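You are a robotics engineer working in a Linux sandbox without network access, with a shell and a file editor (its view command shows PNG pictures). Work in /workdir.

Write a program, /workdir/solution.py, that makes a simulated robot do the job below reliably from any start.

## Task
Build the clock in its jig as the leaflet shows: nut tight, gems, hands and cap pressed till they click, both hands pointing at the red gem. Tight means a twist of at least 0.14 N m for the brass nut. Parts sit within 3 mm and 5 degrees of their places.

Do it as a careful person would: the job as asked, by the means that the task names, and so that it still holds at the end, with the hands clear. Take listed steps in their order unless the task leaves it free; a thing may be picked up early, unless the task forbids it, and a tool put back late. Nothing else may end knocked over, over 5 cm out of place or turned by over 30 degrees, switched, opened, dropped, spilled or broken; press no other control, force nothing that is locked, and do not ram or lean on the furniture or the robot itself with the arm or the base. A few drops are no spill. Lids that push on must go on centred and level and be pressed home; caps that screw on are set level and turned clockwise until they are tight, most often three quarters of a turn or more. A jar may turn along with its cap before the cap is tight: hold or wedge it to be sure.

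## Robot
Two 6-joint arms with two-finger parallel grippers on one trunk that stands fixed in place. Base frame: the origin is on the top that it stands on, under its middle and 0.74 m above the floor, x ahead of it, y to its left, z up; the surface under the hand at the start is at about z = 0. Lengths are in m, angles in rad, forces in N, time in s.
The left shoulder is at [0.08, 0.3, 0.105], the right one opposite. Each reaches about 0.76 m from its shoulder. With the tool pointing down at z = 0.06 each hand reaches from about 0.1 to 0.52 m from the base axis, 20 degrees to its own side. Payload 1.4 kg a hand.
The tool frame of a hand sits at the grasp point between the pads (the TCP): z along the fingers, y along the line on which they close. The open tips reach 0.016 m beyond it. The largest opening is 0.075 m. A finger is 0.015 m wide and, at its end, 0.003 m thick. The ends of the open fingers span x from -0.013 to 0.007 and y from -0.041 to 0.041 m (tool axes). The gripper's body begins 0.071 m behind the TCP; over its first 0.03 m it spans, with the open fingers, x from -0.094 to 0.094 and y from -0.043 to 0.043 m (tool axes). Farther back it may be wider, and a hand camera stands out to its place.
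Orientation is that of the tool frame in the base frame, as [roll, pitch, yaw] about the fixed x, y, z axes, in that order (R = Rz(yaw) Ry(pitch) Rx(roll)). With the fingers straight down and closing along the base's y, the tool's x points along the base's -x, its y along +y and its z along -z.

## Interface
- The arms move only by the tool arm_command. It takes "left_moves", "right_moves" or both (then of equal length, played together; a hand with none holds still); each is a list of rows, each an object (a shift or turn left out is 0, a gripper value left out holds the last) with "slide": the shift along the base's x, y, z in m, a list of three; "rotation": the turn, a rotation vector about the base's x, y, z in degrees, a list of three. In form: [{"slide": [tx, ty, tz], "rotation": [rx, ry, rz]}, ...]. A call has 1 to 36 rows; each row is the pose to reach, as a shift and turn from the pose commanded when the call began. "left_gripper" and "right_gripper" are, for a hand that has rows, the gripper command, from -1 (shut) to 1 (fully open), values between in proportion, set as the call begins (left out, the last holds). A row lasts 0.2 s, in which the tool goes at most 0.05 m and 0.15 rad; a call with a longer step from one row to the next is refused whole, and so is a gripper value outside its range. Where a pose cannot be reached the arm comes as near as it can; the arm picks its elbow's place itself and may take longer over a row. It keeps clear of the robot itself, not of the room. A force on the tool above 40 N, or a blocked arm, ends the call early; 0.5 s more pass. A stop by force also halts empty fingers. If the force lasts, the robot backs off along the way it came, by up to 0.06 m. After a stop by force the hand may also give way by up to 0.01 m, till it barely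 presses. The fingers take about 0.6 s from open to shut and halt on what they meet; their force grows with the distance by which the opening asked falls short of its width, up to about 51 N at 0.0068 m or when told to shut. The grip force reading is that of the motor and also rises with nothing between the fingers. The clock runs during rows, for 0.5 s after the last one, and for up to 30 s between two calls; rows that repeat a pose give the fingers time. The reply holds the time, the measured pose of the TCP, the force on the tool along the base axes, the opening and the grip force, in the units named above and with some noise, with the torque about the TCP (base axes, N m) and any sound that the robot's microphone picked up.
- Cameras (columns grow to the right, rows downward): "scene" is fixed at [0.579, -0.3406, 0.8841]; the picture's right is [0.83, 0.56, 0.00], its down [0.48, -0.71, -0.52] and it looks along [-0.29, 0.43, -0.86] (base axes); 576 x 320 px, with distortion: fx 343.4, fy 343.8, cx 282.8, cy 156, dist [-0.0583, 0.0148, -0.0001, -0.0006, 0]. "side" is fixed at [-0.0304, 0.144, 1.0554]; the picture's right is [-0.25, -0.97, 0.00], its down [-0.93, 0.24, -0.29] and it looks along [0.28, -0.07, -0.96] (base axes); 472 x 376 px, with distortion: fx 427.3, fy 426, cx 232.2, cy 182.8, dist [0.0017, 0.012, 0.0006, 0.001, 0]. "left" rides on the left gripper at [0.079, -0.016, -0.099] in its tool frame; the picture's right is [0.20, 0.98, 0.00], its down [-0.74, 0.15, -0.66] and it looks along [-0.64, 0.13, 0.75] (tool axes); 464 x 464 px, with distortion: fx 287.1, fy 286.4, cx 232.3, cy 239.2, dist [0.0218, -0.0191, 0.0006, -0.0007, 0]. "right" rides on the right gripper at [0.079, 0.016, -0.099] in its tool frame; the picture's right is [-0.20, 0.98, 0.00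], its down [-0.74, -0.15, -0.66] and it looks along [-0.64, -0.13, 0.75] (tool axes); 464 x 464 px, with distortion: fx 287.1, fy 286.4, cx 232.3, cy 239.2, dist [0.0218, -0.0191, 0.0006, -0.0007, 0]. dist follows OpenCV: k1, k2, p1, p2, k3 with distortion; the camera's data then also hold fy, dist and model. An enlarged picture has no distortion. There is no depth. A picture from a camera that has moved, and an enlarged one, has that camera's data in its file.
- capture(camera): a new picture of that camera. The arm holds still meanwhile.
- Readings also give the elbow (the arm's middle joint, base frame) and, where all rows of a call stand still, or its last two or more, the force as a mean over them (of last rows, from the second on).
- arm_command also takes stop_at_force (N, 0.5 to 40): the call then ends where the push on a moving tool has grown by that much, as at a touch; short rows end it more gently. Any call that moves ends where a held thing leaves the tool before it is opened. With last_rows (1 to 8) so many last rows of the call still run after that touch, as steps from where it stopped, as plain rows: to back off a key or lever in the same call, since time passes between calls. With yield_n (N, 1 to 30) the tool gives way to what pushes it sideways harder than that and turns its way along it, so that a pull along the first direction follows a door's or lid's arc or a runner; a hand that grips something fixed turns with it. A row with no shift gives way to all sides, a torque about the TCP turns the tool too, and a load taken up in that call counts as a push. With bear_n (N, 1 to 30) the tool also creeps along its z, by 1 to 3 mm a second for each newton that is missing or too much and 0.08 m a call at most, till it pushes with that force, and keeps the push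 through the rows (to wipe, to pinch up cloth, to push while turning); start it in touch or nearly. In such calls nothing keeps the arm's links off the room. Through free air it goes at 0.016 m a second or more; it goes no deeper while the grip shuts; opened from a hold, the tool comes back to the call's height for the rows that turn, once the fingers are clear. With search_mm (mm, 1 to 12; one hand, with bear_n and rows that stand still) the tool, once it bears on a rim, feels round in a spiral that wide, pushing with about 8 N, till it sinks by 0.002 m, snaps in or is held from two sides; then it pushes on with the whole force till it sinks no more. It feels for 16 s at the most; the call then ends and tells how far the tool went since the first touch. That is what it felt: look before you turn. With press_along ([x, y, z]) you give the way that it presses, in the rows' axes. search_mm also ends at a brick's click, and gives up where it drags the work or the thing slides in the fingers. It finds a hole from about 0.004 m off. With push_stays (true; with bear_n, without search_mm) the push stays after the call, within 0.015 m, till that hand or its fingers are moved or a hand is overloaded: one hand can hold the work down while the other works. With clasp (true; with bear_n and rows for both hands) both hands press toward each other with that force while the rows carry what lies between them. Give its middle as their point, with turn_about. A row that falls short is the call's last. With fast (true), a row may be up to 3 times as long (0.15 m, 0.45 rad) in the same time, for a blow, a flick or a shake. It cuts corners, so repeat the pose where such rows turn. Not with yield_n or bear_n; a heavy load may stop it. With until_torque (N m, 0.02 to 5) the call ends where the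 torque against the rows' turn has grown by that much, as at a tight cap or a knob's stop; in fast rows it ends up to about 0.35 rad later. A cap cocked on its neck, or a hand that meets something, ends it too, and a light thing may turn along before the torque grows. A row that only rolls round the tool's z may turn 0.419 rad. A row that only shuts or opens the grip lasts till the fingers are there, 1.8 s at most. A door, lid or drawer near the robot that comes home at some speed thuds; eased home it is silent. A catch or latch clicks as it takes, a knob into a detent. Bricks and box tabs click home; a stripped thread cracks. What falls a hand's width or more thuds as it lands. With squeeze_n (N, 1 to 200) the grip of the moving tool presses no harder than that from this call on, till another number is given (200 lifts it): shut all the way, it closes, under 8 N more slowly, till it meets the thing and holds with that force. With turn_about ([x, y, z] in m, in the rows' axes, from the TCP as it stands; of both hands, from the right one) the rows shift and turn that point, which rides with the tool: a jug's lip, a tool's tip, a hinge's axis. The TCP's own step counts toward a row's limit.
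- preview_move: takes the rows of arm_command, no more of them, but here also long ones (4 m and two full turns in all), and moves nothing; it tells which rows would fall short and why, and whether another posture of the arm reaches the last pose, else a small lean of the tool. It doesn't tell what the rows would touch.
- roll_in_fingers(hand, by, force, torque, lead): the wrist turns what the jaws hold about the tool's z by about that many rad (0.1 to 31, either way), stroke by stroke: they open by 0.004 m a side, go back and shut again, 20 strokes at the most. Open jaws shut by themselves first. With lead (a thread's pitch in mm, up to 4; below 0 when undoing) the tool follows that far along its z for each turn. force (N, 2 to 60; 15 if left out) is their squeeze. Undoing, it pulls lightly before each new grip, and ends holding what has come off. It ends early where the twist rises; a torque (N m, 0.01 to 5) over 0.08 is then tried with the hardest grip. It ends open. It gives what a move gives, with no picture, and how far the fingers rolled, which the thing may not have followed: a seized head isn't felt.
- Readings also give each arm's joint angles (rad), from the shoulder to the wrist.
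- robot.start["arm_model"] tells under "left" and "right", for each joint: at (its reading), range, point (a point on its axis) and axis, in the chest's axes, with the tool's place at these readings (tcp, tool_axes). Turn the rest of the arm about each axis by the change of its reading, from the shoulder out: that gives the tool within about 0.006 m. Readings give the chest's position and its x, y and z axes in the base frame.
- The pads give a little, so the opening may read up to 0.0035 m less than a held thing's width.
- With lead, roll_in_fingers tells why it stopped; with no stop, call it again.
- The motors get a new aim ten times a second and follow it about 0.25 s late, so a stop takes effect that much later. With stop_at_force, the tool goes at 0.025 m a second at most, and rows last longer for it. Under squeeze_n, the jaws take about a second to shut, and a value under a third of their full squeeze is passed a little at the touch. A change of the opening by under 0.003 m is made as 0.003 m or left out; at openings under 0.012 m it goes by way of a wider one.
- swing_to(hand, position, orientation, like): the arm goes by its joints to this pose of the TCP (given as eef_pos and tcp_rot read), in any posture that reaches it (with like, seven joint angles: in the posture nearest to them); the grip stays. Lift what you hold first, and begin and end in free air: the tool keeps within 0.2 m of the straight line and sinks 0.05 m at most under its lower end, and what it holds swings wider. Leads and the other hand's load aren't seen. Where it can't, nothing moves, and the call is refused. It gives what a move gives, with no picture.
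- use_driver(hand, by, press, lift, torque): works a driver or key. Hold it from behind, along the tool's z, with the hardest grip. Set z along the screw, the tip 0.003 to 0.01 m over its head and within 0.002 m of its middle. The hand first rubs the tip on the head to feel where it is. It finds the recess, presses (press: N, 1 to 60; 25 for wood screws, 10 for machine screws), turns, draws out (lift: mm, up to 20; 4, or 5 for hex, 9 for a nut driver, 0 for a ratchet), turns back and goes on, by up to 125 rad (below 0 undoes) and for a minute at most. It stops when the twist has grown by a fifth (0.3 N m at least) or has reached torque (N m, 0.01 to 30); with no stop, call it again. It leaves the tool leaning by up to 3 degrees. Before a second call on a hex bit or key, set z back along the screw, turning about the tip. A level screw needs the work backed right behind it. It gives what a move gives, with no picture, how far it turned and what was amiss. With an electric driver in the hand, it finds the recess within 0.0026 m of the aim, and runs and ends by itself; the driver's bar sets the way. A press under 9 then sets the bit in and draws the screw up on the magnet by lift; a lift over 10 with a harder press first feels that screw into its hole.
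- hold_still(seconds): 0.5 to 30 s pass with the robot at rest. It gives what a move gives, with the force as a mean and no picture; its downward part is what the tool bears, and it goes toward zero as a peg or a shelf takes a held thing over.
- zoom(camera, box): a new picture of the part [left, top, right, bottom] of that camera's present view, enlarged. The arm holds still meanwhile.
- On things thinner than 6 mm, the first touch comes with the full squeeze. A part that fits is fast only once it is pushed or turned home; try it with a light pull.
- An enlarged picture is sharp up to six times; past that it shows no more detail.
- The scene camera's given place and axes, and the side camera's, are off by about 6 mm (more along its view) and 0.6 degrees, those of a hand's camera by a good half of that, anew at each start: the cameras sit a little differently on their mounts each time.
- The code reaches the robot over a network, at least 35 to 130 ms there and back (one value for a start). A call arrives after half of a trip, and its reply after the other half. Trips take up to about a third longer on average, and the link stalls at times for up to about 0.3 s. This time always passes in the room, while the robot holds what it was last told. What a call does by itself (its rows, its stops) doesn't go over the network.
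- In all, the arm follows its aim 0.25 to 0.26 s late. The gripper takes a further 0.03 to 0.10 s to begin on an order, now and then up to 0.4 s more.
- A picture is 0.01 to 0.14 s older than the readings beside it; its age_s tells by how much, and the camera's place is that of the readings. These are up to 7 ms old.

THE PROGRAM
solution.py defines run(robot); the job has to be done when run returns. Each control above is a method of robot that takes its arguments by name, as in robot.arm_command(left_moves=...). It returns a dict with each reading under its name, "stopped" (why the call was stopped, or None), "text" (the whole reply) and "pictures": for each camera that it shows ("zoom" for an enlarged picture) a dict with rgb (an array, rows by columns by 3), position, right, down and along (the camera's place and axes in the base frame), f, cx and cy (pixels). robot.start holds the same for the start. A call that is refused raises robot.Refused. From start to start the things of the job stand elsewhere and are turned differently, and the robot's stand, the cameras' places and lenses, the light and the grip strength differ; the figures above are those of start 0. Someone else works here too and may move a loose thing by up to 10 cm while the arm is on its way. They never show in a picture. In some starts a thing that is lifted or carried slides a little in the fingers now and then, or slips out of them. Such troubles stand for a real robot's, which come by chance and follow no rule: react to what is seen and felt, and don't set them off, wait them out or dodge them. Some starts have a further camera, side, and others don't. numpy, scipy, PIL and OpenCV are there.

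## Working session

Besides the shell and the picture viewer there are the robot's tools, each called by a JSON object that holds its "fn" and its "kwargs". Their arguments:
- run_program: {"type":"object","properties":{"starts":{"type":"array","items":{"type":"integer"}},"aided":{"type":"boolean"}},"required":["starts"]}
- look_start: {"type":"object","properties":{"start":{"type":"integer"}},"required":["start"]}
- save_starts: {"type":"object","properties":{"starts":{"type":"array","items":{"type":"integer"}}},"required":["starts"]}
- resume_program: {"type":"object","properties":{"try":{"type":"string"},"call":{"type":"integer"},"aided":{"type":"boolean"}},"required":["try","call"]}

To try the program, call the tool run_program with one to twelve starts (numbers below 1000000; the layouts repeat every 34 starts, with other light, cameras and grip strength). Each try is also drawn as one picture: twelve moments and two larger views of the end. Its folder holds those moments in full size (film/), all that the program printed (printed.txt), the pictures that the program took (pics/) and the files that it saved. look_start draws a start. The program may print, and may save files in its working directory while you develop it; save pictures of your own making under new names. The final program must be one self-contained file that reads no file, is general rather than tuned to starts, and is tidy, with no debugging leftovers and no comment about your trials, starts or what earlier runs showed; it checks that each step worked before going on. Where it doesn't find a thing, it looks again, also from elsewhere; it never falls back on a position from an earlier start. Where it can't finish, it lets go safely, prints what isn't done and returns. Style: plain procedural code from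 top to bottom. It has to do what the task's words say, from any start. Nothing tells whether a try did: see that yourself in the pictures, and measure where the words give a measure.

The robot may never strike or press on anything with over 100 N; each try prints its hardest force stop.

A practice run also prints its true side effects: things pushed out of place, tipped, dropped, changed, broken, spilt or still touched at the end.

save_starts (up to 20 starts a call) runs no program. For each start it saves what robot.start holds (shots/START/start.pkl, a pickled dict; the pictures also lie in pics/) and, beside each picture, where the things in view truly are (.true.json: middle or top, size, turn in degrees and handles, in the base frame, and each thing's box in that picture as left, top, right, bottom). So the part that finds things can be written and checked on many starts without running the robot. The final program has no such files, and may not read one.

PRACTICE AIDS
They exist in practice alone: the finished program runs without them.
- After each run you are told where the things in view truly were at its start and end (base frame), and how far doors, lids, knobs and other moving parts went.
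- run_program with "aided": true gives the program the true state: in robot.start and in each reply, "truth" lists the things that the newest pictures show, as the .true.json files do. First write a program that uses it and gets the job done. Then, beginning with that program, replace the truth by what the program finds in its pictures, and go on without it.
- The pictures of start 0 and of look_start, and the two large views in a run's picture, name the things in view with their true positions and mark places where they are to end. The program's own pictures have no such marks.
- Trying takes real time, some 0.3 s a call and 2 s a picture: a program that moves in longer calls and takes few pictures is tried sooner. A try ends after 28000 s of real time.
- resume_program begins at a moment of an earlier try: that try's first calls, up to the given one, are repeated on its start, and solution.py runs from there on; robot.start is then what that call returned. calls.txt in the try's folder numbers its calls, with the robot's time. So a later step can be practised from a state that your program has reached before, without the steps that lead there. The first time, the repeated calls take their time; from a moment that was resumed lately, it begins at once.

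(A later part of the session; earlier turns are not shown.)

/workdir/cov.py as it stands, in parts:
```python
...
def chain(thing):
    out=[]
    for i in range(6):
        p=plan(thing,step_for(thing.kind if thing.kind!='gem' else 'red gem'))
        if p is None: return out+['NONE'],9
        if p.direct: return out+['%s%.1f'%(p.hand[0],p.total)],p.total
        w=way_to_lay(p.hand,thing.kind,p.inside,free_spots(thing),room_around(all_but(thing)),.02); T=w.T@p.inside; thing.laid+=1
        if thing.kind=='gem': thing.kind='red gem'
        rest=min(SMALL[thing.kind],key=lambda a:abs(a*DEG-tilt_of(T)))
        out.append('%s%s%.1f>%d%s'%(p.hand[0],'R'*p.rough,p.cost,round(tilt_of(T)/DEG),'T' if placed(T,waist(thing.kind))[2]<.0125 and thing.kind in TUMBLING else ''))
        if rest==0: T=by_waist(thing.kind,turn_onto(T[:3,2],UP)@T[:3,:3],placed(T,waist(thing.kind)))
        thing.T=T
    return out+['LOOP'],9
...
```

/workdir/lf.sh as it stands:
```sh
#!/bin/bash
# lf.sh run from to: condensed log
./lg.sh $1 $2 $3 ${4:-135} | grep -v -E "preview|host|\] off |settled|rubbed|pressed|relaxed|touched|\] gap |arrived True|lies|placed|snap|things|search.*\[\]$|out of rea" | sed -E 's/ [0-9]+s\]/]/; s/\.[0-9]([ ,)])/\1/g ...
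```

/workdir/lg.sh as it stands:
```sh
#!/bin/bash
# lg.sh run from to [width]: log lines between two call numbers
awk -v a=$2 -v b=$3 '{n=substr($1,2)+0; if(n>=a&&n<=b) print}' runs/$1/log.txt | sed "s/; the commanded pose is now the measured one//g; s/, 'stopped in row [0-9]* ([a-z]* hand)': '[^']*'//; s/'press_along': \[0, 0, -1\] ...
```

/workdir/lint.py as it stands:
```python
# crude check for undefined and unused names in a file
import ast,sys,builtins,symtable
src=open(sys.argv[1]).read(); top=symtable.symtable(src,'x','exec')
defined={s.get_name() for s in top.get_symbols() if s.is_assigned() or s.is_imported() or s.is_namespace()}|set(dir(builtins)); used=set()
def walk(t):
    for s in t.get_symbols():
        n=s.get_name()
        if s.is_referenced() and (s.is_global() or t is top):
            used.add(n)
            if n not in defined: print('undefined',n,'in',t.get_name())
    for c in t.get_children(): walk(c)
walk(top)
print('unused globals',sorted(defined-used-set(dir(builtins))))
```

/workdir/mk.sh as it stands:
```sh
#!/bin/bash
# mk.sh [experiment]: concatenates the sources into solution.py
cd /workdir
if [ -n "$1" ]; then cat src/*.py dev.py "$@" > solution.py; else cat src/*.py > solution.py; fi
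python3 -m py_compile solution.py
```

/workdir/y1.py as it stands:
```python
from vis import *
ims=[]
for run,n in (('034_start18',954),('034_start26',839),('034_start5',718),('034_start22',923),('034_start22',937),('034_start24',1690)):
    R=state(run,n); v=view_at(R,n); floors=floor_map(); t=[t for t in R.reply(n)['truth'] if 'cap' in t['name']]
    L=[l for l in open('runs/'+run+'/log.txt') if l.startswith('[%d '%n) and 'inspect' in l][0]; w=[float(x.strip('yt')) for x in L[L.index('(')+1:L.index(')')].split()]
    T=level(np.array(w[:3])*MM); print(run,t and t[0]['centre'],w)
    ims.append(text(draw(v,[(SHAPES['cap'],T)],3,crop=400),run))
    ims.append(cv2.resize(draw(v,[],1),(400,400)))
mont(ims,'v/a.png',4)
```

```bash
cd /workdir; sed "s/for i in range(6):/for i in range(9):/; s/        thing.T=T/        thing.T=T; print(where(T),p.total)/" cov.py > y1.py; python3 y1.py 18 | head -14; ./lf.sh 034_start18 300 700 | grep -E "green" | cut -c1-135 | head -24
```

```text
(273.4 -61.8 22.8 y-150.0 t118.0) 4.370923524463498
(276.5 -61.1 20.0 y135.8 t89.5) 3.51097523790084
(277.4 -140.1 16.1 y111.8 t31.0) 2.444506325286162
(275.1 -98.3 16.0 y43.2 t0.0) 1.1908614730141225
(315.1 -96.7 16.0 y68.5 t0.0) 1.022520189250322
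(316.6 -136.7 16.0 y-57.5 t0.0) 1.0244692251638792
(313.6 -56.8 16.0 y13.8 t0.0) 1.0025176932177275
(273.6 -58.3 16.0 y3.5 t0.0) 1.0011028770684804
(276.6 -138.2 16.0 y-8.2 t0.0) 1.003053269078335
(180.0 20.0 0.0 y-65.6 t0.0) 1.346455168007475
(273.6 -58.3 12.0 y48.5 t0.0) 1.0233748619971281
18 15s green@296,13,134:rR0.1>118 l1.7>90 r1.5>31 r0.4>0 r0.0>0 r0.0>0 r0.0>0 r0.0>0 r0.0>0 LOOP | minut@457,-94,0:r0.6>0 l0.0 | cap@402,-153,0:r0.0>0 l0.1
[401] plan green gem (140 -54 4 y1 t0) left (140 -54 22 y103 t179) lean 0 direct True rough False 0.01 gap 
[404] inspect left green gem (140 -51 4 y2 t0) q 0.81 s 0.86 moved [0,2,0.4] sunk -0.45
[414] in hand green gem q 0.76 s 0.81 r[0,0,0.2] s[-0,0,1.0] [1,0,15.3]
[417] in hand green gem q 0.79 s 0.77 r[-0,-0,0.3] s[0,0,-0.3] [1,0,15.2]
[426] CHECKPOINT green gem
[431] plan green gem (109 -0 4 y-99 t31) left (108 -8 22 y80 t169) lean 20 direct True rough False 0.43 gap
[434] inspect left green gem (109 5 4 y-76 t31) q 0 s 0.88 moved [0,5,0.7] sunk -0.69
[436] plan green gem (109 5 4 y-76 t31) left (111 -2 22 y103 t169) lean 20 direct True rough False 0.17 gap
[438] inspect left green gem (107 4 5 y-77 t30) q 0.76 s 0.87 moved [-1,-0,1.2] sunk -1.23
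[446] in hand green gem q 0.81 s 0 r[-0,-2,0.0] s[-1,0,-1.9] [0,0,13.2]
[450] in hand green gem q 0.66 s 0.56 r[0,1,-0.1] s[0,-0,0.2] [0,0,13.5]
[464] in hand green gem q 0.62 s 0.51 r[-0,-0,-0.0] s[0,-0,-0.2] [0,0,13.5]
[479] CHECKPOINT green gem
[481] plan green gem (130 -118 4 y-107 t31) right (128 -122 23 y-107 t179) lean -30 direct True rough False
[485] inspect right green gem (131 -116 2 y-122 t29) q 0.74 s 0.75 moved [1,1,-1.3] sunk 1.38
[487] plan green gem (131 -116 4 y-122 t29) right (128 -121 23 y-123 t175) lean -25 direct True rough False
[489] inspect right green gem (129 -116 5 y-87 t30) q 0 s 0.76 moved [-1,-0,1.2] sunk -1.22
[491] plan green gem (129 -116 4 y-87 t30) right (129 -123 22 y-87 t174) lean -25 direct True rough False 0
[493] inspect right green gem (129 -117 5 y-97 t32) q 0.76 s 0.62 moved [-0,-0,1.3] sunk -1.39
[502] in hand green gem q 0 s 0.22 r[-0,2,-0.6] s[-2,0,0.3] [-5,0,15.6]
[505] in hand green gem q 0 s 0.66 r[0,1,0.0] s[-0,-0,0.5] [-5,0,16.1]
[513] in hand green gem q 0.59 s 0.63 r[0,-0,0.1] s[-0,-0,-0.1] [-5,0,16.0]
[516] in hand green gem q 0.58 s 0.58 r[0,0,-0.0] s[0,0,-0.6] [-5,0,15.9]
[520] in hand green gem q 0.58 s 0.57 r[0,0,-0.1] s[0,0,-0.2] [-5,0,16.0]
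```

```bash
cd /workdir && ./mk.sh none.py && python3 lint.py solution.py; wc -l solution.py; cat none.py
```

```text
undefined BLOB in resume
unused globals ['LIMIT', '_', 'go_on']
2329 solution.py
LIMIT=4600
```

{"fn": "run_program", "kwargs": {"starts": [45,47,52,67,102,37,38,41,43,44,49,50], "aided": true}}

```text
start 45: the program ran to its end; ended at 1662 s after 886 calls; force stops 0; side effects: none; picture: runs/035_start45/film.png
truly, at the start (base frame, m): clock movement middle [0.48, 0.16, 0.027], turned 157.0 degrees; rubber washer middle [0.422, -0.035, 0.02], turned -90.0 degrees; clock dial middle [0.38, 0.414, 0.032], turned -68.0 degrees; steel washer middle [0.422, -0.085, 0.019], turned -90.0 degrees; brass nut middle [0.422, -0.135, 0.022], turned -90.0 degrees; hour hand middle [0.482, -0.048, 0.022], turned 180.0 degrees; minute hand middle [0.482, -0.158, 0.022], turned -180.0 degrees; centre cap middle [0.385, -0.194, 0.006], turned 95.0 degrees; green gem middle [0.298, -0.086, 0.017], turned -87.0 degrees; pink gem middle [0.34, -0.124, 0.017], turned -87.0 degrees; blue gem middle [0.185, 0.165, 0.008], turned -47.0 degrees; green gem middle [0.302, -0.165, 0.017], turned -87.0 degrees; pink gem middle [0.262, -0.167, 0.017], turned -87.0 degrees; blue gem middle [0.338, -0.084, 0.017], turned -87.0 degrees; green gem middle [0.159, -0.103, 0.008], turned 174.0 degrees; pink gem middle [0.131, -0.052, 0.008], turned 95.0 degrees
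truly, at the end (base frame, m): clock movement middle [0.331, 0.13, 0.047], turned -91.0 degrees; rubber washer middle [0.337, 0.131, 0.038], turned -69.0 degrees; clock dial middle [0.337, 0.131, 0.042], turned -91.0 degrees; steel washer middle [0.337, 0.13, 0.045], turned 148.0 degrees; brass nut middle [0.337, 0.13, 0.05], turned 89.0 degrees; hour hand middle [0.354, 0.13, 0.058], turned -91.0 degrees; minute hand middle [0.364, 0.13, 0.066], turned -91.0 degrees; centre cap middle [0.337, 0.13, 0.076], turned 150.0 degrees; green gem middle [0.377, 0.196, 0.049], turned -43.0 degrees; pink gem middle [0.404, 0.167, 0.049], turned -45.0 degrees; blue gem middle [0.339, 0.207, 0.049], turned 16.0 degrees; green gem middle [0.298, 0.066, 0.049], turned -67.0 degrees; pink gem middle [0.374, 0.064, 0.049], turned -79.0 degrees; blue gem middle [0.335, 0.055, 0.049], turned -77.0 degrees; green gem middle [0.272, 0.17, 0.049], turned 78.0 degrees; pink gem middle [0.27, 0.094, 0.049], turned 130.0 degrees
The clock is built.

start 47: the program ran to its end; ended at 2929 s after 1404 calls; force stops 0; side effects: none; picture: runs/035_start47/film.png
truly, at the start (base frame, m): clock movement middle [0.129, 0.157, 0.027], turned 42.0 degrees; rubber washer middle [0.422, -0.035, 0.02], turned -90.0 degrees; clock dial middle [0.407, 0.36, 0.032], turned -83.0 degrees; steel washer middle [0.422, -0.085, 0.019], turned -90.0 degrees; brass nut middle [0.422, -0.135, 0.022], turned -90.0 degrees; hour hand middle [0.482, -0.048, 0.022], turned 180.0 degrees; minute hand middle [0.482, -0.158, 0.022], turned -180.0 degrees; centre cap middle [0.385, -0.203, 0.006], turned -34.0 degrees; green gem middle [0.208, 0.057, 0.008], turned -96.0 degrees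; pink gem middle [0.332, -0.125, 0.017], turned -90.0 degrees; blue gem middle [0.107, 0.052, 0.008], turned 131.0 degrees; green gem middle [0.092, -0.032, 0.008], turned 22.0 degrees; pink gem middle [0.176, -0.132, 0.009], turned 154.0 degrees; blue gem middle [0.332, -0.085, 0.017], turned -90.0 degrees; green gem middle [0.252, -0.125, 0.017], turned -90.0 degrees; pink gem middle [0.167, 0.024, 0.009], turned 157.0 degrees
truly, at the end (base frame, m): clock movement middle [0.332, 0.13, 0.047], turned -91.0 degrees; rubber washer middle [0.337, 0.131, 0.038], turned -92.0 degrees; clock dial middle [0.338, 0.13, 0.042], turned -89.0 degrees; steel washer middle [0.338, 0.13, 0.045], turned -172.0 degrees; brass nut middle [0.338, 0.13, 0.05], turned -39.0 degrees; hour hand middle [0.355, 0.131, 0.058], turned -89.0 degrees; minute hand middle [0.365, 0.131, 0.066], turned -89.0 degrees; centre cap middle [0.338, 0.13, 0.076], turned 28.0 degrees; green gem middle [0.271, 0.167, 0.049], turned 4.0 degrees; pink gem middle [0.376, 0.064, 0.049], turned -78.0 degrees; blue gem middle [0.262, 0.129, 0.049], turned 151.0 degrees; green gem middle [0.375, 0.196, 0.049], turned 170.0 degrees; pink gem middle [0.403, 0.168, 0.049], turned -142.0 degrees; blue gem middle [0.338, 0.054, 0.049], turned 28.0 degrees; green gem middle [0.3, 0.063, 0.049], turned -167.0 degrees; pink gem middle [0.272, 0.091, 0.049], turned 176.0 degrees
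blue gem: the blue gem does not find its way in
green gem: the green gem does not find its way in
green gem: the green gem cannot reach its seat as it is held
The clock is built.

start 52: the program ran to its end; ended at 1772 s after 1014 calls; force stops 0; side effects: none; picture: runs/035_start52/film.png
truly, at the start (base frame, m): clock movement middle [0.146, 0.101, 0.027], turned 38.0 degrees; rubber washer middle [0.391, -0.015, 0.02], turned -88.0 degrees; clock dial middle [0.343, 0.417, 0.032], turned -57.0 degrees; steel washer middle [0.393, -0.065, 0.019], turned -88.0 degrees; brass nut middle [0.396, -0.115, 0.022], turned -88.0 degrees; hour hand middle [0.452, -0.025, 0.022], turned -178.0 degrees; minute hand middle [0.457, -0.135, 0.022], turned -178.0 degrees; centre cap middle [0.398, -0.165, 0.024], turned -88.0 degrees; green gem middle [0.11, -0.002, 0.008], turned -48.0 degrees; pink gem middle [0.332, -0.125, 0.017], turned -90.0 degrees; blue gem middle [0.196, -0.012, 0.008], turned 53.0 degrees; green gem middle [0.126, -0.122, 0.008], turned -82.0 degrees; pink gem middle [0.161, -0.162, 0.009], turned 128.0 degrees; blue gem middle [0.332, -0.085, 0.017], turned -90.0 degrees; green gem middle [0.14, -0.055, 0.009], turned -171.0 degrees; pink gem middle [0.315, -0.009, 0.009], turned -67.0 degrees
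truly, at the end (base frame, m): clock movement middle [0.331, 0.13, 0.047], turned -90.0 degrees; clock dial middle [0.337, 0.131, 0.042], turned -91.0 degrees; steel washer middle [0.337, 0.13, 0.045], turned 19.0 degrees; brass nut middle [0.337, 0.13, 0.05], turned -65.0 degrees; hour hand middle [0.354, 0.13, 0.058], turned -91.0 degrees; minute hand middle [0.364, 0.13, 0.066], turned -91.0 degrees; centre cap middle [0.337, 0.13, 0.076], turned 66.0 degrees; green gem middle [0.402, 0.091, 0.049], turned -5.0 degrees; pink gem middle [0.373, 0.064, 0.049], turned -73.0 degrees; blue gem middle [0.261, 0.133, 0.049], turned 148.0 degrees; green gem middle [0.272, 0.17, 0.049], turned -61.0 degrees; pink gem middle [0.403, 0.167, 0.049], turned 66.0 degrees; blue gem middle [0.338, 0.207, 0.049], turned -144.0 degrees; green gem middle [0.297, 0.066, 0.049], turned -133.0 degrees; pink gem middle [0.27, 0.094, 0.049], turned -41.0 degrees; blue gem middle [0.335, 0.055, 0.049], turned 167.0 degrees
green gem: something is in the way of the right hand
The clock is built.

start 67: the program ran to its end; ended at 482 s after 193 calls; force stops 0; side effects: none; picture: runs/035_start67/film.png
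truly, at the start (base frame, m): clock movement middle [0.492, 0.307, 0.027], turned 121.0 degrees; rubber washer middle [0.439, 0.077, 0.02], turned -91.0 degrees; clock dial middle [0.351, 0.505, 0.032], turned -106.0 degrees; steel washer middle [0.438, 0.027, 0.019], turned -91.0 degrees; brass nut middle [0.438, -0.023, 0.022], turned -91.0 degrees; hour hand middle [0.499, 0.064, 0.022], turned 179.0 degrees; minute hand middle [0.497, -0.046, 0.022], turned 179.0 degrees; centre cap middle [0.437, -0.073, 0.024], turned -91.0 degrees; green gem middle [0.117, 0.133, 0.008], turned 179.0 degrees; pink gem middle [0.332, -0.025, 0.017], turned -90.0 degrees; blue gem middle [0.18, 0.044, 0.008], turned -118.0 degrees; green gem middle [0.222, -0.137, 0.008], turned -51.0 degrees; pink gem middle [0.141, 0.0, 0.009], turned -141.0 degrees; blue gem middle [0.332, 0.015, 0.017], turned -90.0 degrees; green gem middle [0.182, -0.028, 0.009], turned -56.0 degrees; pink gem middle [0.235, 0.105, 0.009], turned 6.0 degrees
truly, at the end (base frame, m): clock movement middle [0.331, 0.23, 0.047], turned -90.0 degrees; rubber washer middle [0.336, 0.229, 0.038], turned 15.0 degrees; clock dial middle [0.351, 0.505, 0.032], turned -106.0 degrees; steel washer middle [0.439, 0.027, 0.019], turned -91.0 degrees; brass nut middle [0.438, -0.023, 0.022], turned -91.0 degrees; hour hand middle [0.5, 0.063, 0.022], turned 179.0 degrees; minute hand middle [0.498, -0.047, 0.022], turned 179.0 degrees; centre cap middle [0.437, -0.073, 0.024], turned -91.0 degrees; green gem middle [0.117, 0.133, 0.008], turned 179.0 degrees; pink gem middle [0.332, -0.025, 0.017], turned -90.0 degrees; blue gem middle [0.18, 0.044, 0.008], turned -118.0 degrees; green gem middle [0.222, -0.137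, 0.008], turned -51.0 degrees; pink gem middle [0.141, 0.0, 0.009], turned -141.0 degrees; blue gem middle [0.332, 0.015, 0.017], turned -90.0 degrees; green gem middle [0.182, -0.028, 0.009], turned -56.0 degrees; pink gem middle [0.235, 0.105, 0.009], turned 6.0 degrees
dial: the dial was not found
dial: the dial was not found
dial: the dial was not found
Stopped, because the dial could not be set in.
Not done: dial, steel washer, nut, red gem, blue gem, blue gem, blue gem, green gem, green gem, green gem, green gem, pink gem, pink gem, pink gem, pink gem, hour hand, minute hand, cap

start 102: the program ran to its end; ended at 1836 s after 982 calls; force stops 0; side effects: none; picture: runs/035_start102/film.png
truly, at the start (base frame, m): clock movement middle [0.172, 0.071, 0.027], turned -88.0 degrees; rubber washer middle [0.422, -0.035, 0.02], turned -90.0 degrees; clock dial middle [0.325, 0.429, 0.032], turned -76.0 degrees; steel washer middle [0.422, -0.085, 0.019], turned -90.0 degrees; brass nut middle [0.422, -0.135, 0.022], turned -90.0 degrees; hour hand middle [0.482, -0.048, 0.022], turned 180.0 degrees; minute hand middle [0.482, -0.158, 0.022], turned -180.0 degrees; centre cap middle [0.407, -0.207, 0.014], turned -137.0 degrees; green gem middle [0.292, -0.085, 0.017], turned -90.0 degrees; pink gem middle [0.332, -0.125, 0.017], turned -90.0 degrees; blue gem middle [0.171, -0.041, 0.008], turned 39.0 degrees; green gem middle [0.365, -0.231, 0.008], turned 16.0 degrees; pink gem middle [0.319, -0.276, 0.008], turned -114.0 degrees; blue gem middle [0.332, -0.085, 0.017], turned -90.0 degrees; green gem middle [0.252, -0.125, 0.017], turned -90.0 degrees; pink gem middle [0.292, -0.045, 0.017], turned -90.0 degrees
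truly, at the end (base frame, m): clock movement middle [0.33, 0.129, 0.047], turned -89.0 degrees; rubber washer middle [0.337, 0.129, 0.038], turned -128.0 degrees; clock dial middle [0.336, 0.129, 0.042], turned -88.0 degrees; steel washer middle [0.336, 0.13, 0.045], turned -89.0 degrees; brass nut middle [0.336, 0.129, 0.05], turned -76.0 degrees; hour hand middle [0.354, 0.13, 0.058], turned -88.0 degrees; minute hand middle [0.364, 0.13, 0.066], turned -88.0 degrees; centre cap middle [0.336, 0.129, 0.076], turned -88.0 degrees; green gem middle [0.27, 0.165, 0.049], turned 40.0 degrees; pink gem middle [0.376, 0.064, 0.049], turned -80.0 degrees; blue gem middle [0.334, 0.205, 0.049], turned 10.0 degrees; green gem middle [0.403, 0.093, 0.049], turned -126.0 degrees; pink gem middle [0.296, 0.194, 0.049], turned -166.0 degrees; blue gem middle [0.339, 0.053, 0.049], turned -62.0 degrees; green gem middle [0.3, 0.062, 0.049], turned 173.0 degrees; pink gem middle [0.401, 0.169, 0.049], turned -91.0 degrees
green gem: the green gem does not find its way in
green gem: the green gem has skidded off its seat
The clock is built.

start 37: the program ran to its end; ended at 2089 s after 1187 calls; force stops 0; side effects: none; picture: runs/035_start37/film.png
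truly, at the start (base frame, m): clock movement middle [0.485, 0.277, 0.027], turned 20.0 degrees; rubber washer middle [0.429, 0.036, 0.02], turned -92.0 degrees; clock dial middle [0.383, 0.532, 0.032], turned -97.0 degrees; steel washer middle [0.427, -0.014, 0.019], turned -92.0 degrees; brass nut middle [0.425, -0.064, 0.022], turned -92.0 degrees; hour hand middle [0.489, 0.021, 0.022], turned 178.0 degrees; minute hand middle [0.484, -0.089, 0.022], turned 178.0 degrees; centre cap middle [0.404, -0.176, 0.006], turned -19.0 degrees; green gem middle [0.292, 0.015, 0.017], turned -90.0 degrees; pink gem middle [0.365, -0.06, 0.008], turned -90.0 degrees; blue gem middle [0.137, 0.131, 0.008], turned -143.0 degrees; green gem middle [0.272, -0.152, 0.009], turned 118.0 degrees; pink gem middle [0.12, -0.01, 0.009], turned 163.0 degrees; blue gem middle [0.469, 0.099, 0.009], turned 16.0 degrees; green gem middle [0.24, -0.094, 0.009], turned 36.0 degrees; pink gem middle [0.204, 0.203, 0.009], turned -54.0 degrees
truly, at the end (base frame, m): clock movement middle [0.331, 0.23, 0.047], turned -91.0 degrees; rubber washer middle [0.337, 0.231, 0.038], turned -78.0 degrees; clock dial middle [0.338, 0.23, 0.042], turned -90.0 degrees; steel washer middle [0.337, 0.229, 0.045], turned 67.0 degrees; brass nut middle [0.337, 0.23, 0.05], turned -97.0 degrees; hour hand middle [0.355, 0.23, 0.058], turned -90.0 degrees; minute hand middle [0.365, 0.23, 0.066], turned -90.0 degrees; centre cap middle [0.337, 0.23, 0.076], turned 58.0 degrees; green gem middle [0.272, 0.268, 0.049], turned -42.0 degrees; pink gem middle [0.403, 0.269, 0.049], turned 156.0 degrees; blue gem middle [0.262, 0.23, 0.049], turned -22.0 degrees; green gem middle [0.403, 0.193, 0.049],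 turned 112.0 degrees; pink gem middle [0.272, 0.192, 0.049], turned -150.0 degrees; blue gem middle [0.337, 0.306, 0.049], turned -62.0 degrees; green gem middle [0.3, 0.165, 0.049], turned 98.0 degrees; pink gem middle [0.299, 0.296, 0.049], turned 6.0 degrees
movement: the movement has slid down in the fingers
movement: the movement does not go down to its seat
blue gem: the blue gem does not find its way in
blue gem: the blue gem cannot reach its seat as it is held
green gem: something is in the way of the left hand
The clock is built.

start 38: the program ran to its end; ended at 1581 s after 891 calls; force stops 0; side effects: none; picture: runs/035_start38/film.png
truly, at the start (base frame, m): clock movement middle [0.233, 0.482, 0.027], turned -136.0 degrees; rubber washer middle [0.422, 0.065, 0.02], turned -90.0 degrees; clock dial middle [0.422, 0.475, 0.032], turned -90.0 degrees; steel washer middle [0.422, 0.015, 0.019], turned -90.0 degrees; brass nut middle [0.422, -0.035, 0.022], turned -90.0 degrees; hour hand middle [0.482, 0.052, 0.022], turned 180.0 degrees; minute hand middle [0.482, -0.058, 0.022], turned -180.0 degrees; centre cap middle [0.409, -0.172, 0.006], turned 13.0 degrees; green gem middle [0.292, 0.015, 0.017], turned -90.0 degrees; pink gem middle [0.332, -0.025, 0.017], turned -90.0 degrees; blue gem middle [0.211, 0.143, 0.008], turned 106.0 degrees; green gem middle [0.14, 0.006, 0.008], turned 132.0 degrees; pink gem middle [0.116, -0.1, 0.008], turned 98.0 degrees; blue gem middle [0.469, 0.165, 0.009], turned 163.0 degrees; green gem middle [0.252, -0.025, 0.017], turned -90.0 degrees; pink gem middle [0.292, 0.055, 0.017], turned -90.0 degrees
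truly, at the end (base frame, m): clock movement middle [0.33, 0.23, 0.047], turned -90.0 degrees; rubber washer middle [0.337, 0.23, 0.038], turned -82.0 degrees; clock dial middle [0.336, 0.229, 0.042], turned -89.0 degrees; steel washer middle [0.337, 0.229, 0.045], turned 46.0 degrees; brass nut middle [0.336, 0.229, 0.05], turned -84.0 degrees; hour hand middle [0.354, 0.23, 0.058], turned -88.0 degrees; minute hand middle [0.364, 0.23, 0.066], turned -89.0 degrees; centre cap middle [0.336, 0.229, 0.076], turned 176.0 degrees; green gem middle [0.27, 0.266, 0.049], turned -53.0 degrees; pink gem middle [0.375, 0.164, 0.049], turned -55.0 degrees; blue gem middle [0.335, 0.305, 0.049], turned 151.0 degrees; green gem middle [0.403, 0.192, 0.049], turned 114.0 degrees; pink gem middle [0.401, 0.268, 0.049], turned -117.0 degrees; blue gem middle [0.26, 0.228, 0.049], turned 54.0 degrees; green gem middle [0.373, 0.296, 0.049], turned -46.0 degrees; pink gem middle [0.297, 0.294, 0.049], turned -52.0 degrees
green gem: something is in the way of the left hand
The clock is built.

start 41: the program ran to its end; ended at 1563 s after 978 calls; force stops 2, the hardest at 41 N; side effects: none; picture: runs/035_start41/film.png
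truly, at the start (base frame, m): clock movement middle [0.173, 0.398, 0.027], turned -7.0 degrees; rubber washer middle [0.422, 0.065, 0.02], turned -90.0 degrees; clock dial middle [0.383, 0.499, 0.032], turned -72.0 degrees; steel washer middle [0.422, 0.015, 0.019], turned -90.0 degrees; brass nut middle [0.422, -0.035, 0.022], turned -90.0 degrees; hour hand middle [0.482, 0.052, 0.022], turned 180.0 degrees; minute hand middle [0.482, -0.058, 0.022], turned -180.0 degrees; centre cap middle [0.427, -0.158, 0.006], turned 104.0 degrees; green gem middle [0.292, 0.015, 0.017], turned -90.0 degrees; pink gem middle [0.332, -0.025, 0.017], turned -90.0 degrees; blue gem middle [0.061, 0.102, 0.008], turned 131.0 degrees; green gem middle [0.17, -0.109, 0.008], turned -82.0 degrees; pink gem middle [0.239, -0.132, 0.008], turned -134.0 degrees; blue gem middle [0.332, 0.015, 0.017], turned -90.0 degrees; green gem middle [0.252, -0.025, 0.017], turned -90.0 degrees; pink gem middle [0.292, 0.055, 0.017], turned -90.0 degrees
truly, at the end (base frame, m): clock movement middle [0.331, 0.23, 0.047], turned -90.0 degrees; rubber washer middle [0.337, 0.231, 0.038], turned -9.0 degrees; clock dial middle [0.337, 0.231, 0.042], turned -90.0 degrees; steel washer middle [0.337, 0.231, 0.045], turned 46.0 degrees; brass nut middle [0.337, 0.23, 0.05], turned -76.0 degrees; hour hand middle [0.355, 0.23, 0.058], turned -90.0 degrees; minute hand middle [0.365, 0.23, 0.066], turned -90.0 degrees; centre cap middle [0.337, 0.23, 0.076], turned -148.0 degrees; green gem middle [0.271, 0.269, 0.049], turned -48.0 degrees; pink gem middle [0.299, 0.297, 0.049], turned 17.0 degrees; blue gem middle [0.337, 0.307, 0.049], turned 154.0 degrees; green gem middle [0.299, 0.165, 0.049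], turned -21.0 degrees; pink gem middle [0.375, 0.165, 0.049], turned -55.0 degrees; blue gem middle [0.261, 0.231, 0.049], turned -69.0 degrees; green gem middle [0.403, 0.193, 0.049], turned -54.0 degrees; pink gem middle [0.271, 0.193, 0.049], turned -66.0 degrees
movement: stopped in row 8 (left hand): the held thing left the tool; the commanded pose is now the measured one
pink gem: the pink gem cannot reach its seat as it is held
The clock is built.

start 43: the program ran to its end; ended at 4331 s after 1364 calls; force stops 0; side effects: none; picture: runs/035_start43/film.png
truly, at the start (base frame, m): clock movement middle [0.144, 0.133, 0.027], turned 125.0 degrees; rubber washer middle [0.407, -0.094, 0.02], turned -81.0 degrees; clock dial middle [0.302, 0.401, 0.032], turned -67.0 degrees; steel washer middle [0.415, -0.143, 0.019], turned -81.0 degrees; brass nut middle [0.423, -0.192, 0.022], turned -81.0 degrees; hour hand middle [0.469, -0.097, 0.022], turned -171.0 degrees; minute hand middle [0.485, -0.206, 0.022], turned -171.0 degrees; centre cap middle [0.398, -0.279, 0.006], turned 83.0 degrees; green gem middle [0.191, -0.089, 0.008], turned -38.0 degrees; pink gem middle [0.332, -0.125, 0.017], turned -90.0 degrees; blue gem middle [0.133, 0.006, 0.008], turned -49.0 degrees; green gem middle [0.152, -0.089, 0.009], turned 90.0 degrees; pink gem middle [0.215, -0.216, 0.009], turned -174.0 degrees; blue gem middle [0.332, -0.085, 0.017], turned -90.0 degrees; green gem middle [0.171, -0.164, 0.009], turned 78.0 degrees; pink gem middle [0.207, -0.001, 0.009], turned 90.0 degrees
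truly, at the end (base frame, m): clock movement middle [0.33, 0.129, 0.047], turned -90.0 degrees; rubber washer middle [0.336, 0.129, 0.038], turned -62.0 degrees; clock dial middle [0.336, 0.128, 0.042], turned -88.0 degrees; steel washer middle [0.176, 0.035, 0.001], turned -10.0 degrees; brass nut middle [0.423, -0.193, 0.022], turned -81.0 degrees; hour hand middle [0.468, -0.098, 0.022], turned -170.0 degrees; minute hand middle [0.486, -0.206, 0.022], turned -171.0 degrees; green gem middle [0.191, -0.089, 0.008], turned -38.0 degrees; pink gem middle [0.332, -0.125, 0.017], turned -90.0 degrees; blue gem middle [0.133, 0.006, 0.008], turned -49.0 degrees; green gem middle [0.152, -0.089, 0.009], turned 90.0 degrees; pink gem middle [0.215, -0.216, 0.009], turned -174.0 degrees; blue gem middle [0.332, -0.085, 0.017], turned -90.0 degrees; green gem middle [0.171, -0.164, 0.009], turned 78.0 degrees; pink gem middle [0.207, -0.001, 0.009], turned 90.0 degrees; blue gem middle [0.294, -0.226, 0.009], turned -59.0 degrees
movement: the movement has slid down in the fingers
steel washer: the steel washer does not go over the shaft
solution.py:1038: RuntimeWarning: invalid value encountered in scalar divide
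  return sorted(((total / area, T) for total, _, T in results), key=lambda entry: -entry[0])
steel washer: no steel washer was found
steel washer: no steel washer was found
steel washer: no steel washer was found
steel washer: no steel washer was found
looking round: the left hand does not get to its aim
steel washer: no steel washer was found
Stopped, because the steel washer could not be set in.
Not done: steel washer, nut, red gem, blue gem, blue gem, blue gem, green gem, green gem, green gem, green gem, pink gem, pink gem, pink gem, pink gem, hour hand, minute hand, cap

start 44: the program ran to its end; ended at 1499 s after 867 calls; force stops 0; side effects: none; picture: runs/035_start44/film.png
truly, at the start (base frame, m): clock movement middle [0.166, 0.488, 0.027], turned 120.0 degrees; rubber washer middle [0.422, 0.165, 0.02], turned -90.0 degrees; clock dial middle [0.387, 0.599, 0.032], turned -101.0 degrees; steel washer middle [0.422, 0.115, 0.019], turned -90.0 degrees; brass nut middle [0.422, 0.065, 0.022], turned -90.0 degrees; hour hand middle [0.482, 0.152, 0.022], turned 180.0 degrees; minute hand middle [0.482, 0.042, 0.022], turned -180.0 degrees; centre cap middle [0.438, -0.054, 0.006], turned 88.0 degrees; green gem middle [0.204, 0.158, 0.008], turned -155.0 degrees; pink gem middle [0.372, 0.087, 0.008], turned -35.0 degrees; blue gem middle [0.252, 0.155, 0.017], turned -90.0 degrees; green gem middle [0.367, -0.018, 0.008], turned 81.0 degrees; pink gem middle [0.206, -0.002, 0.009], turned 62.0 degrees; blue gem middle [0.332, 0.115, 0.017], turned -90.0 degrees; green gem middle [0.096, 0.04, 0.009], turned 59.0 degrees; pink gem middle [0.189, 0.298, 0.009], turned 90.0 degrees
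truly, at the end (base frame, m): rubber washer middle [0.338, 0.331, 0.038], turned -62.0 degrees; clock dial middle [0.338, 0.33, 0.042], turned -91.0 degrees; steel washer middle [0.338, 0.331, 0.045], turned 10.0 degrees; brass nut middle [0.338, 0.33, 0.05], turned 157.0 degrees; hour hand middle [0.355, 0.33, 0.058], turned -91.0 degrees; minute hand middle [0.365, 0.329, 0.066], turned -91.0 degrees; centre cap middle [0.338, 0.33, 0.076], turned 98.0 degrees; green gem middle [0.403, 0.292, 0.049], turned 107.0 degrees; pink gem middle [0.3, 0.397, 0.049], turned 66.0 degrees; blue gem middle [0.262, 0.331, 0.049], turned -53.0 degrees; green gem middle [0.376, 0.396, 0.049], turned -109.0 degrees; pink gem middle [0.375, 0.264, 0.049], turned 111.0 degrees; blue gem middle [0.339, 0.406, 0.049], turned -41.0 degrees; green gem middle [0.299, 0.265, 0.049], turned 134.0 degrees; pink gem middle [0.404, 0.368, 0.049], turned 120.0 degrees; blue gem middle [0.337, 0.254, 0.049], turned 35.0 degrees
green gem: the green gem does not find its way in
pink gem: something is in the way of the left hand
pink gem: something is in the way of the left hand
pink gem: something is in the way of the left hand
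minute hand: the minute hand does not find its way in
The clock is built.

start 49: the program ran to its end; ended at 3103 s after 2233 calls; force stops 1, the hardest at 43 N; side effects: none; picture: runs/035_start49/film.png
truly, at the start (base frame, m): clock movement middle [0.234, 0.5, 0.027], turned -128.0 degrees; rubber washer middle [0.424, 0.136, 0.02], turned -86.0 degrees; clock dial middle [0.417, 0.601, 0.032], turned -101.0 degrees; steel washer middle [0.427, 0.086, 0.019], turned -86.0 degrees; brass nut middle [0.43, 0.036, 0.022], turned -86.0 degrees; hour hand middle [0.485, 0.127, 0.022], turned -176.0 degrees; minute hand middle [0.492, 0.018, 0.022], turned -176.0 degrees; centre cap middle [0.379, 0.027, 0.006], turned -99.0 degrees; green gem middle [0.292, 0.115, 0.017], turned -90.0 degrees; pink gem middle [0.332, 0.075, 0.017], turned -90.0 degrees; blue gem middle [0.163, 0.241, 0.008], turned 172.0 degrees; green gem middle [0.283, -0.068, 0.008], turned 108.0 degrees; pink gem middle [0.203, -0.064, 0.008], turned -86.0 degrees; blue gem middle [0.332, 0.115, 0.017], turned -90.0 degrees; green gem middle [0.164, 0.028, 0.009], turned 80.0 degrees; blue gem middle [0.283, -0.034, 0.009], turned 46.0 degrees
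truly, at the end (base frame, m): clock movement middle [0.33, 0.331, 0.047], turned -90.0 degrees; rubber washer middle [0.336, 0.331, 0.038], turned -65.0 degrees; clock dial middle [0.336, 0.331, 0.042], turned -91.0 degrees; steel washer middle [0.336, 0.331, 0.045], turned -26.0 degrees; brass nut middle [0.336, 0.331, 0.05], turned -108.0 degrees; hour hand middle [0.486, 0.128, 0.022], turned -177.0 degrees; minute hand middle [0.493, 0.018, 0.022], turned -176.0 degrees; centre cap middle [0.379, 0.027, 0.006], turned -99.0 degrees; green gem middle [0.271, 0.371, 0.049], turned -31.0 degrees; pink gem middle [0.3, 0.398, 0.049], turned -21.0 degrees; blue gem middle [0.335, 0.255, 0.049], turned -146.0 degrees; green gem middle [0.376, 0.396, 0.049], turned -158.0 degrees; pink gem middle [0.373, 0.265, 0.049], turned 150.0 degrees; blue gem middle [0.26, 0.333, 0.049], turned -57.0 degrees; green gem middle [0.297, 0.266, 0.049], turned 141.0 degrees; blue gem middle [0.338, 0.407, 0.049], turned 43.0 degrees
blue gem: the blue gem has skidded off its seat
blue gem: the blue gem does not find its way in
pink gem: the pink gem does not find its way in
pink gem: the left hand does not get to its aim
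pink gem: the left hand does not get to its aim
pink gem: the left hand does not get to its aim
pink gem: the left hand does not get to its aim
pink gem: the pink gem could not be gripped
CRASH SystemError('out of real time') {'n': 'pink gem'}

start 50: the program ran to its end; ended at 1923 s after 1075 calls; force stops 0; side effects: none; picture: runs/035_start50/film.png
truly, at the start (base frame, m): clock movement middle [0.178, 0.168, 0.027], turned 27.0 degrees; rubber washer middle [0.422, 0.015, 0.02], turned -90.0 degrees; clock dial middle [0.34, 0.478, 0.032], turned -116.0 degrees; steel washer middle [0.422, -0.035, 0.019], turned -90.0 degrees; brass nut middle [0.422, -0.085, 0.022], turned -90.0 degrees; hour hand middle [0.482, 0.002, 0.022], turned 180.0 degrees; minute hand middle [0.482, -0.108, 0.022], turned -180.0 degrees; centre cap middle [0.385, -0.213, 0.006], turned -88.0 degrees; green gem middle [0.292, -0.035, 0.017], turned -90.0 degrees; pink gem middle [0.332, -0.075, 0.017], turned -90.0 degrees; blue gem middle [0.227, 0.073, 0.008], turned 82.0 degrees; green gem middle [0.186, -0.149, 0.008], turned 107.0 degrees; pink gem middle [0.243, -0.2, 0.008], turned -24.0 degrees; blue gem middle [0.332, -0.035, 0.017], turned -90.0 degrees; green gem middle [0.087, -0.004, 0.009], turned 113.0 degrees; pink gem middle [0.239, 0.057, 0.008], turned 171.0 degrees
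truly, at the end (base frame, m): clock movement middle [0.331, 0.179, 0.047], turned -90.0 degrees; rubber washer middle [0.338, 0.179, 0.038], turned -110.0 degrees; clock dial middle [0.337, 0.179, 0.042], turned -90.0 degrees; steel washer middle [0.338, 0.179, 0.045], turned -61.0 degrees; brass nut middle [0.337, 0.179, 0.05], turned -95.0 degrees; hour hand middle [0.355, 0.179, 0.058], turned -89.0 degrees; minute hand middle [0.365, 0.18, 0.066], turned -89.0 degrees; centre cap middle [0.337, 0.179, 0.076], turned -13.0 degrees; green gem middle [0.3, 0.113, 0.049], turned -155.0 degrees; pink gem middle [0.376, 0.114, 0.049], turned -67.0 degrees; blue gem middle [0.337, 0.255, 0.049], turned 52.0 degrees; green gem middle [0.403, 0.142, 0.049], turned -101.0 degrees; pink gem middle [0.299, 0.245, 0.049], turned 32.0 degrees; blue gem middle [0.261, 0.179, 0.049], turned -163.0 degrees; green gem middle [0.271, 0.217, 0.049], turned 157.0 degrees; pink gem middle [0.403, 0.218, 0.049], turned 83.0 degrees
blue gem: the blue gem does not find its way in
blue gem: something is in the way of the left hand
blue gem: the blue gem has skidded off its seat
The clock is built.
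```

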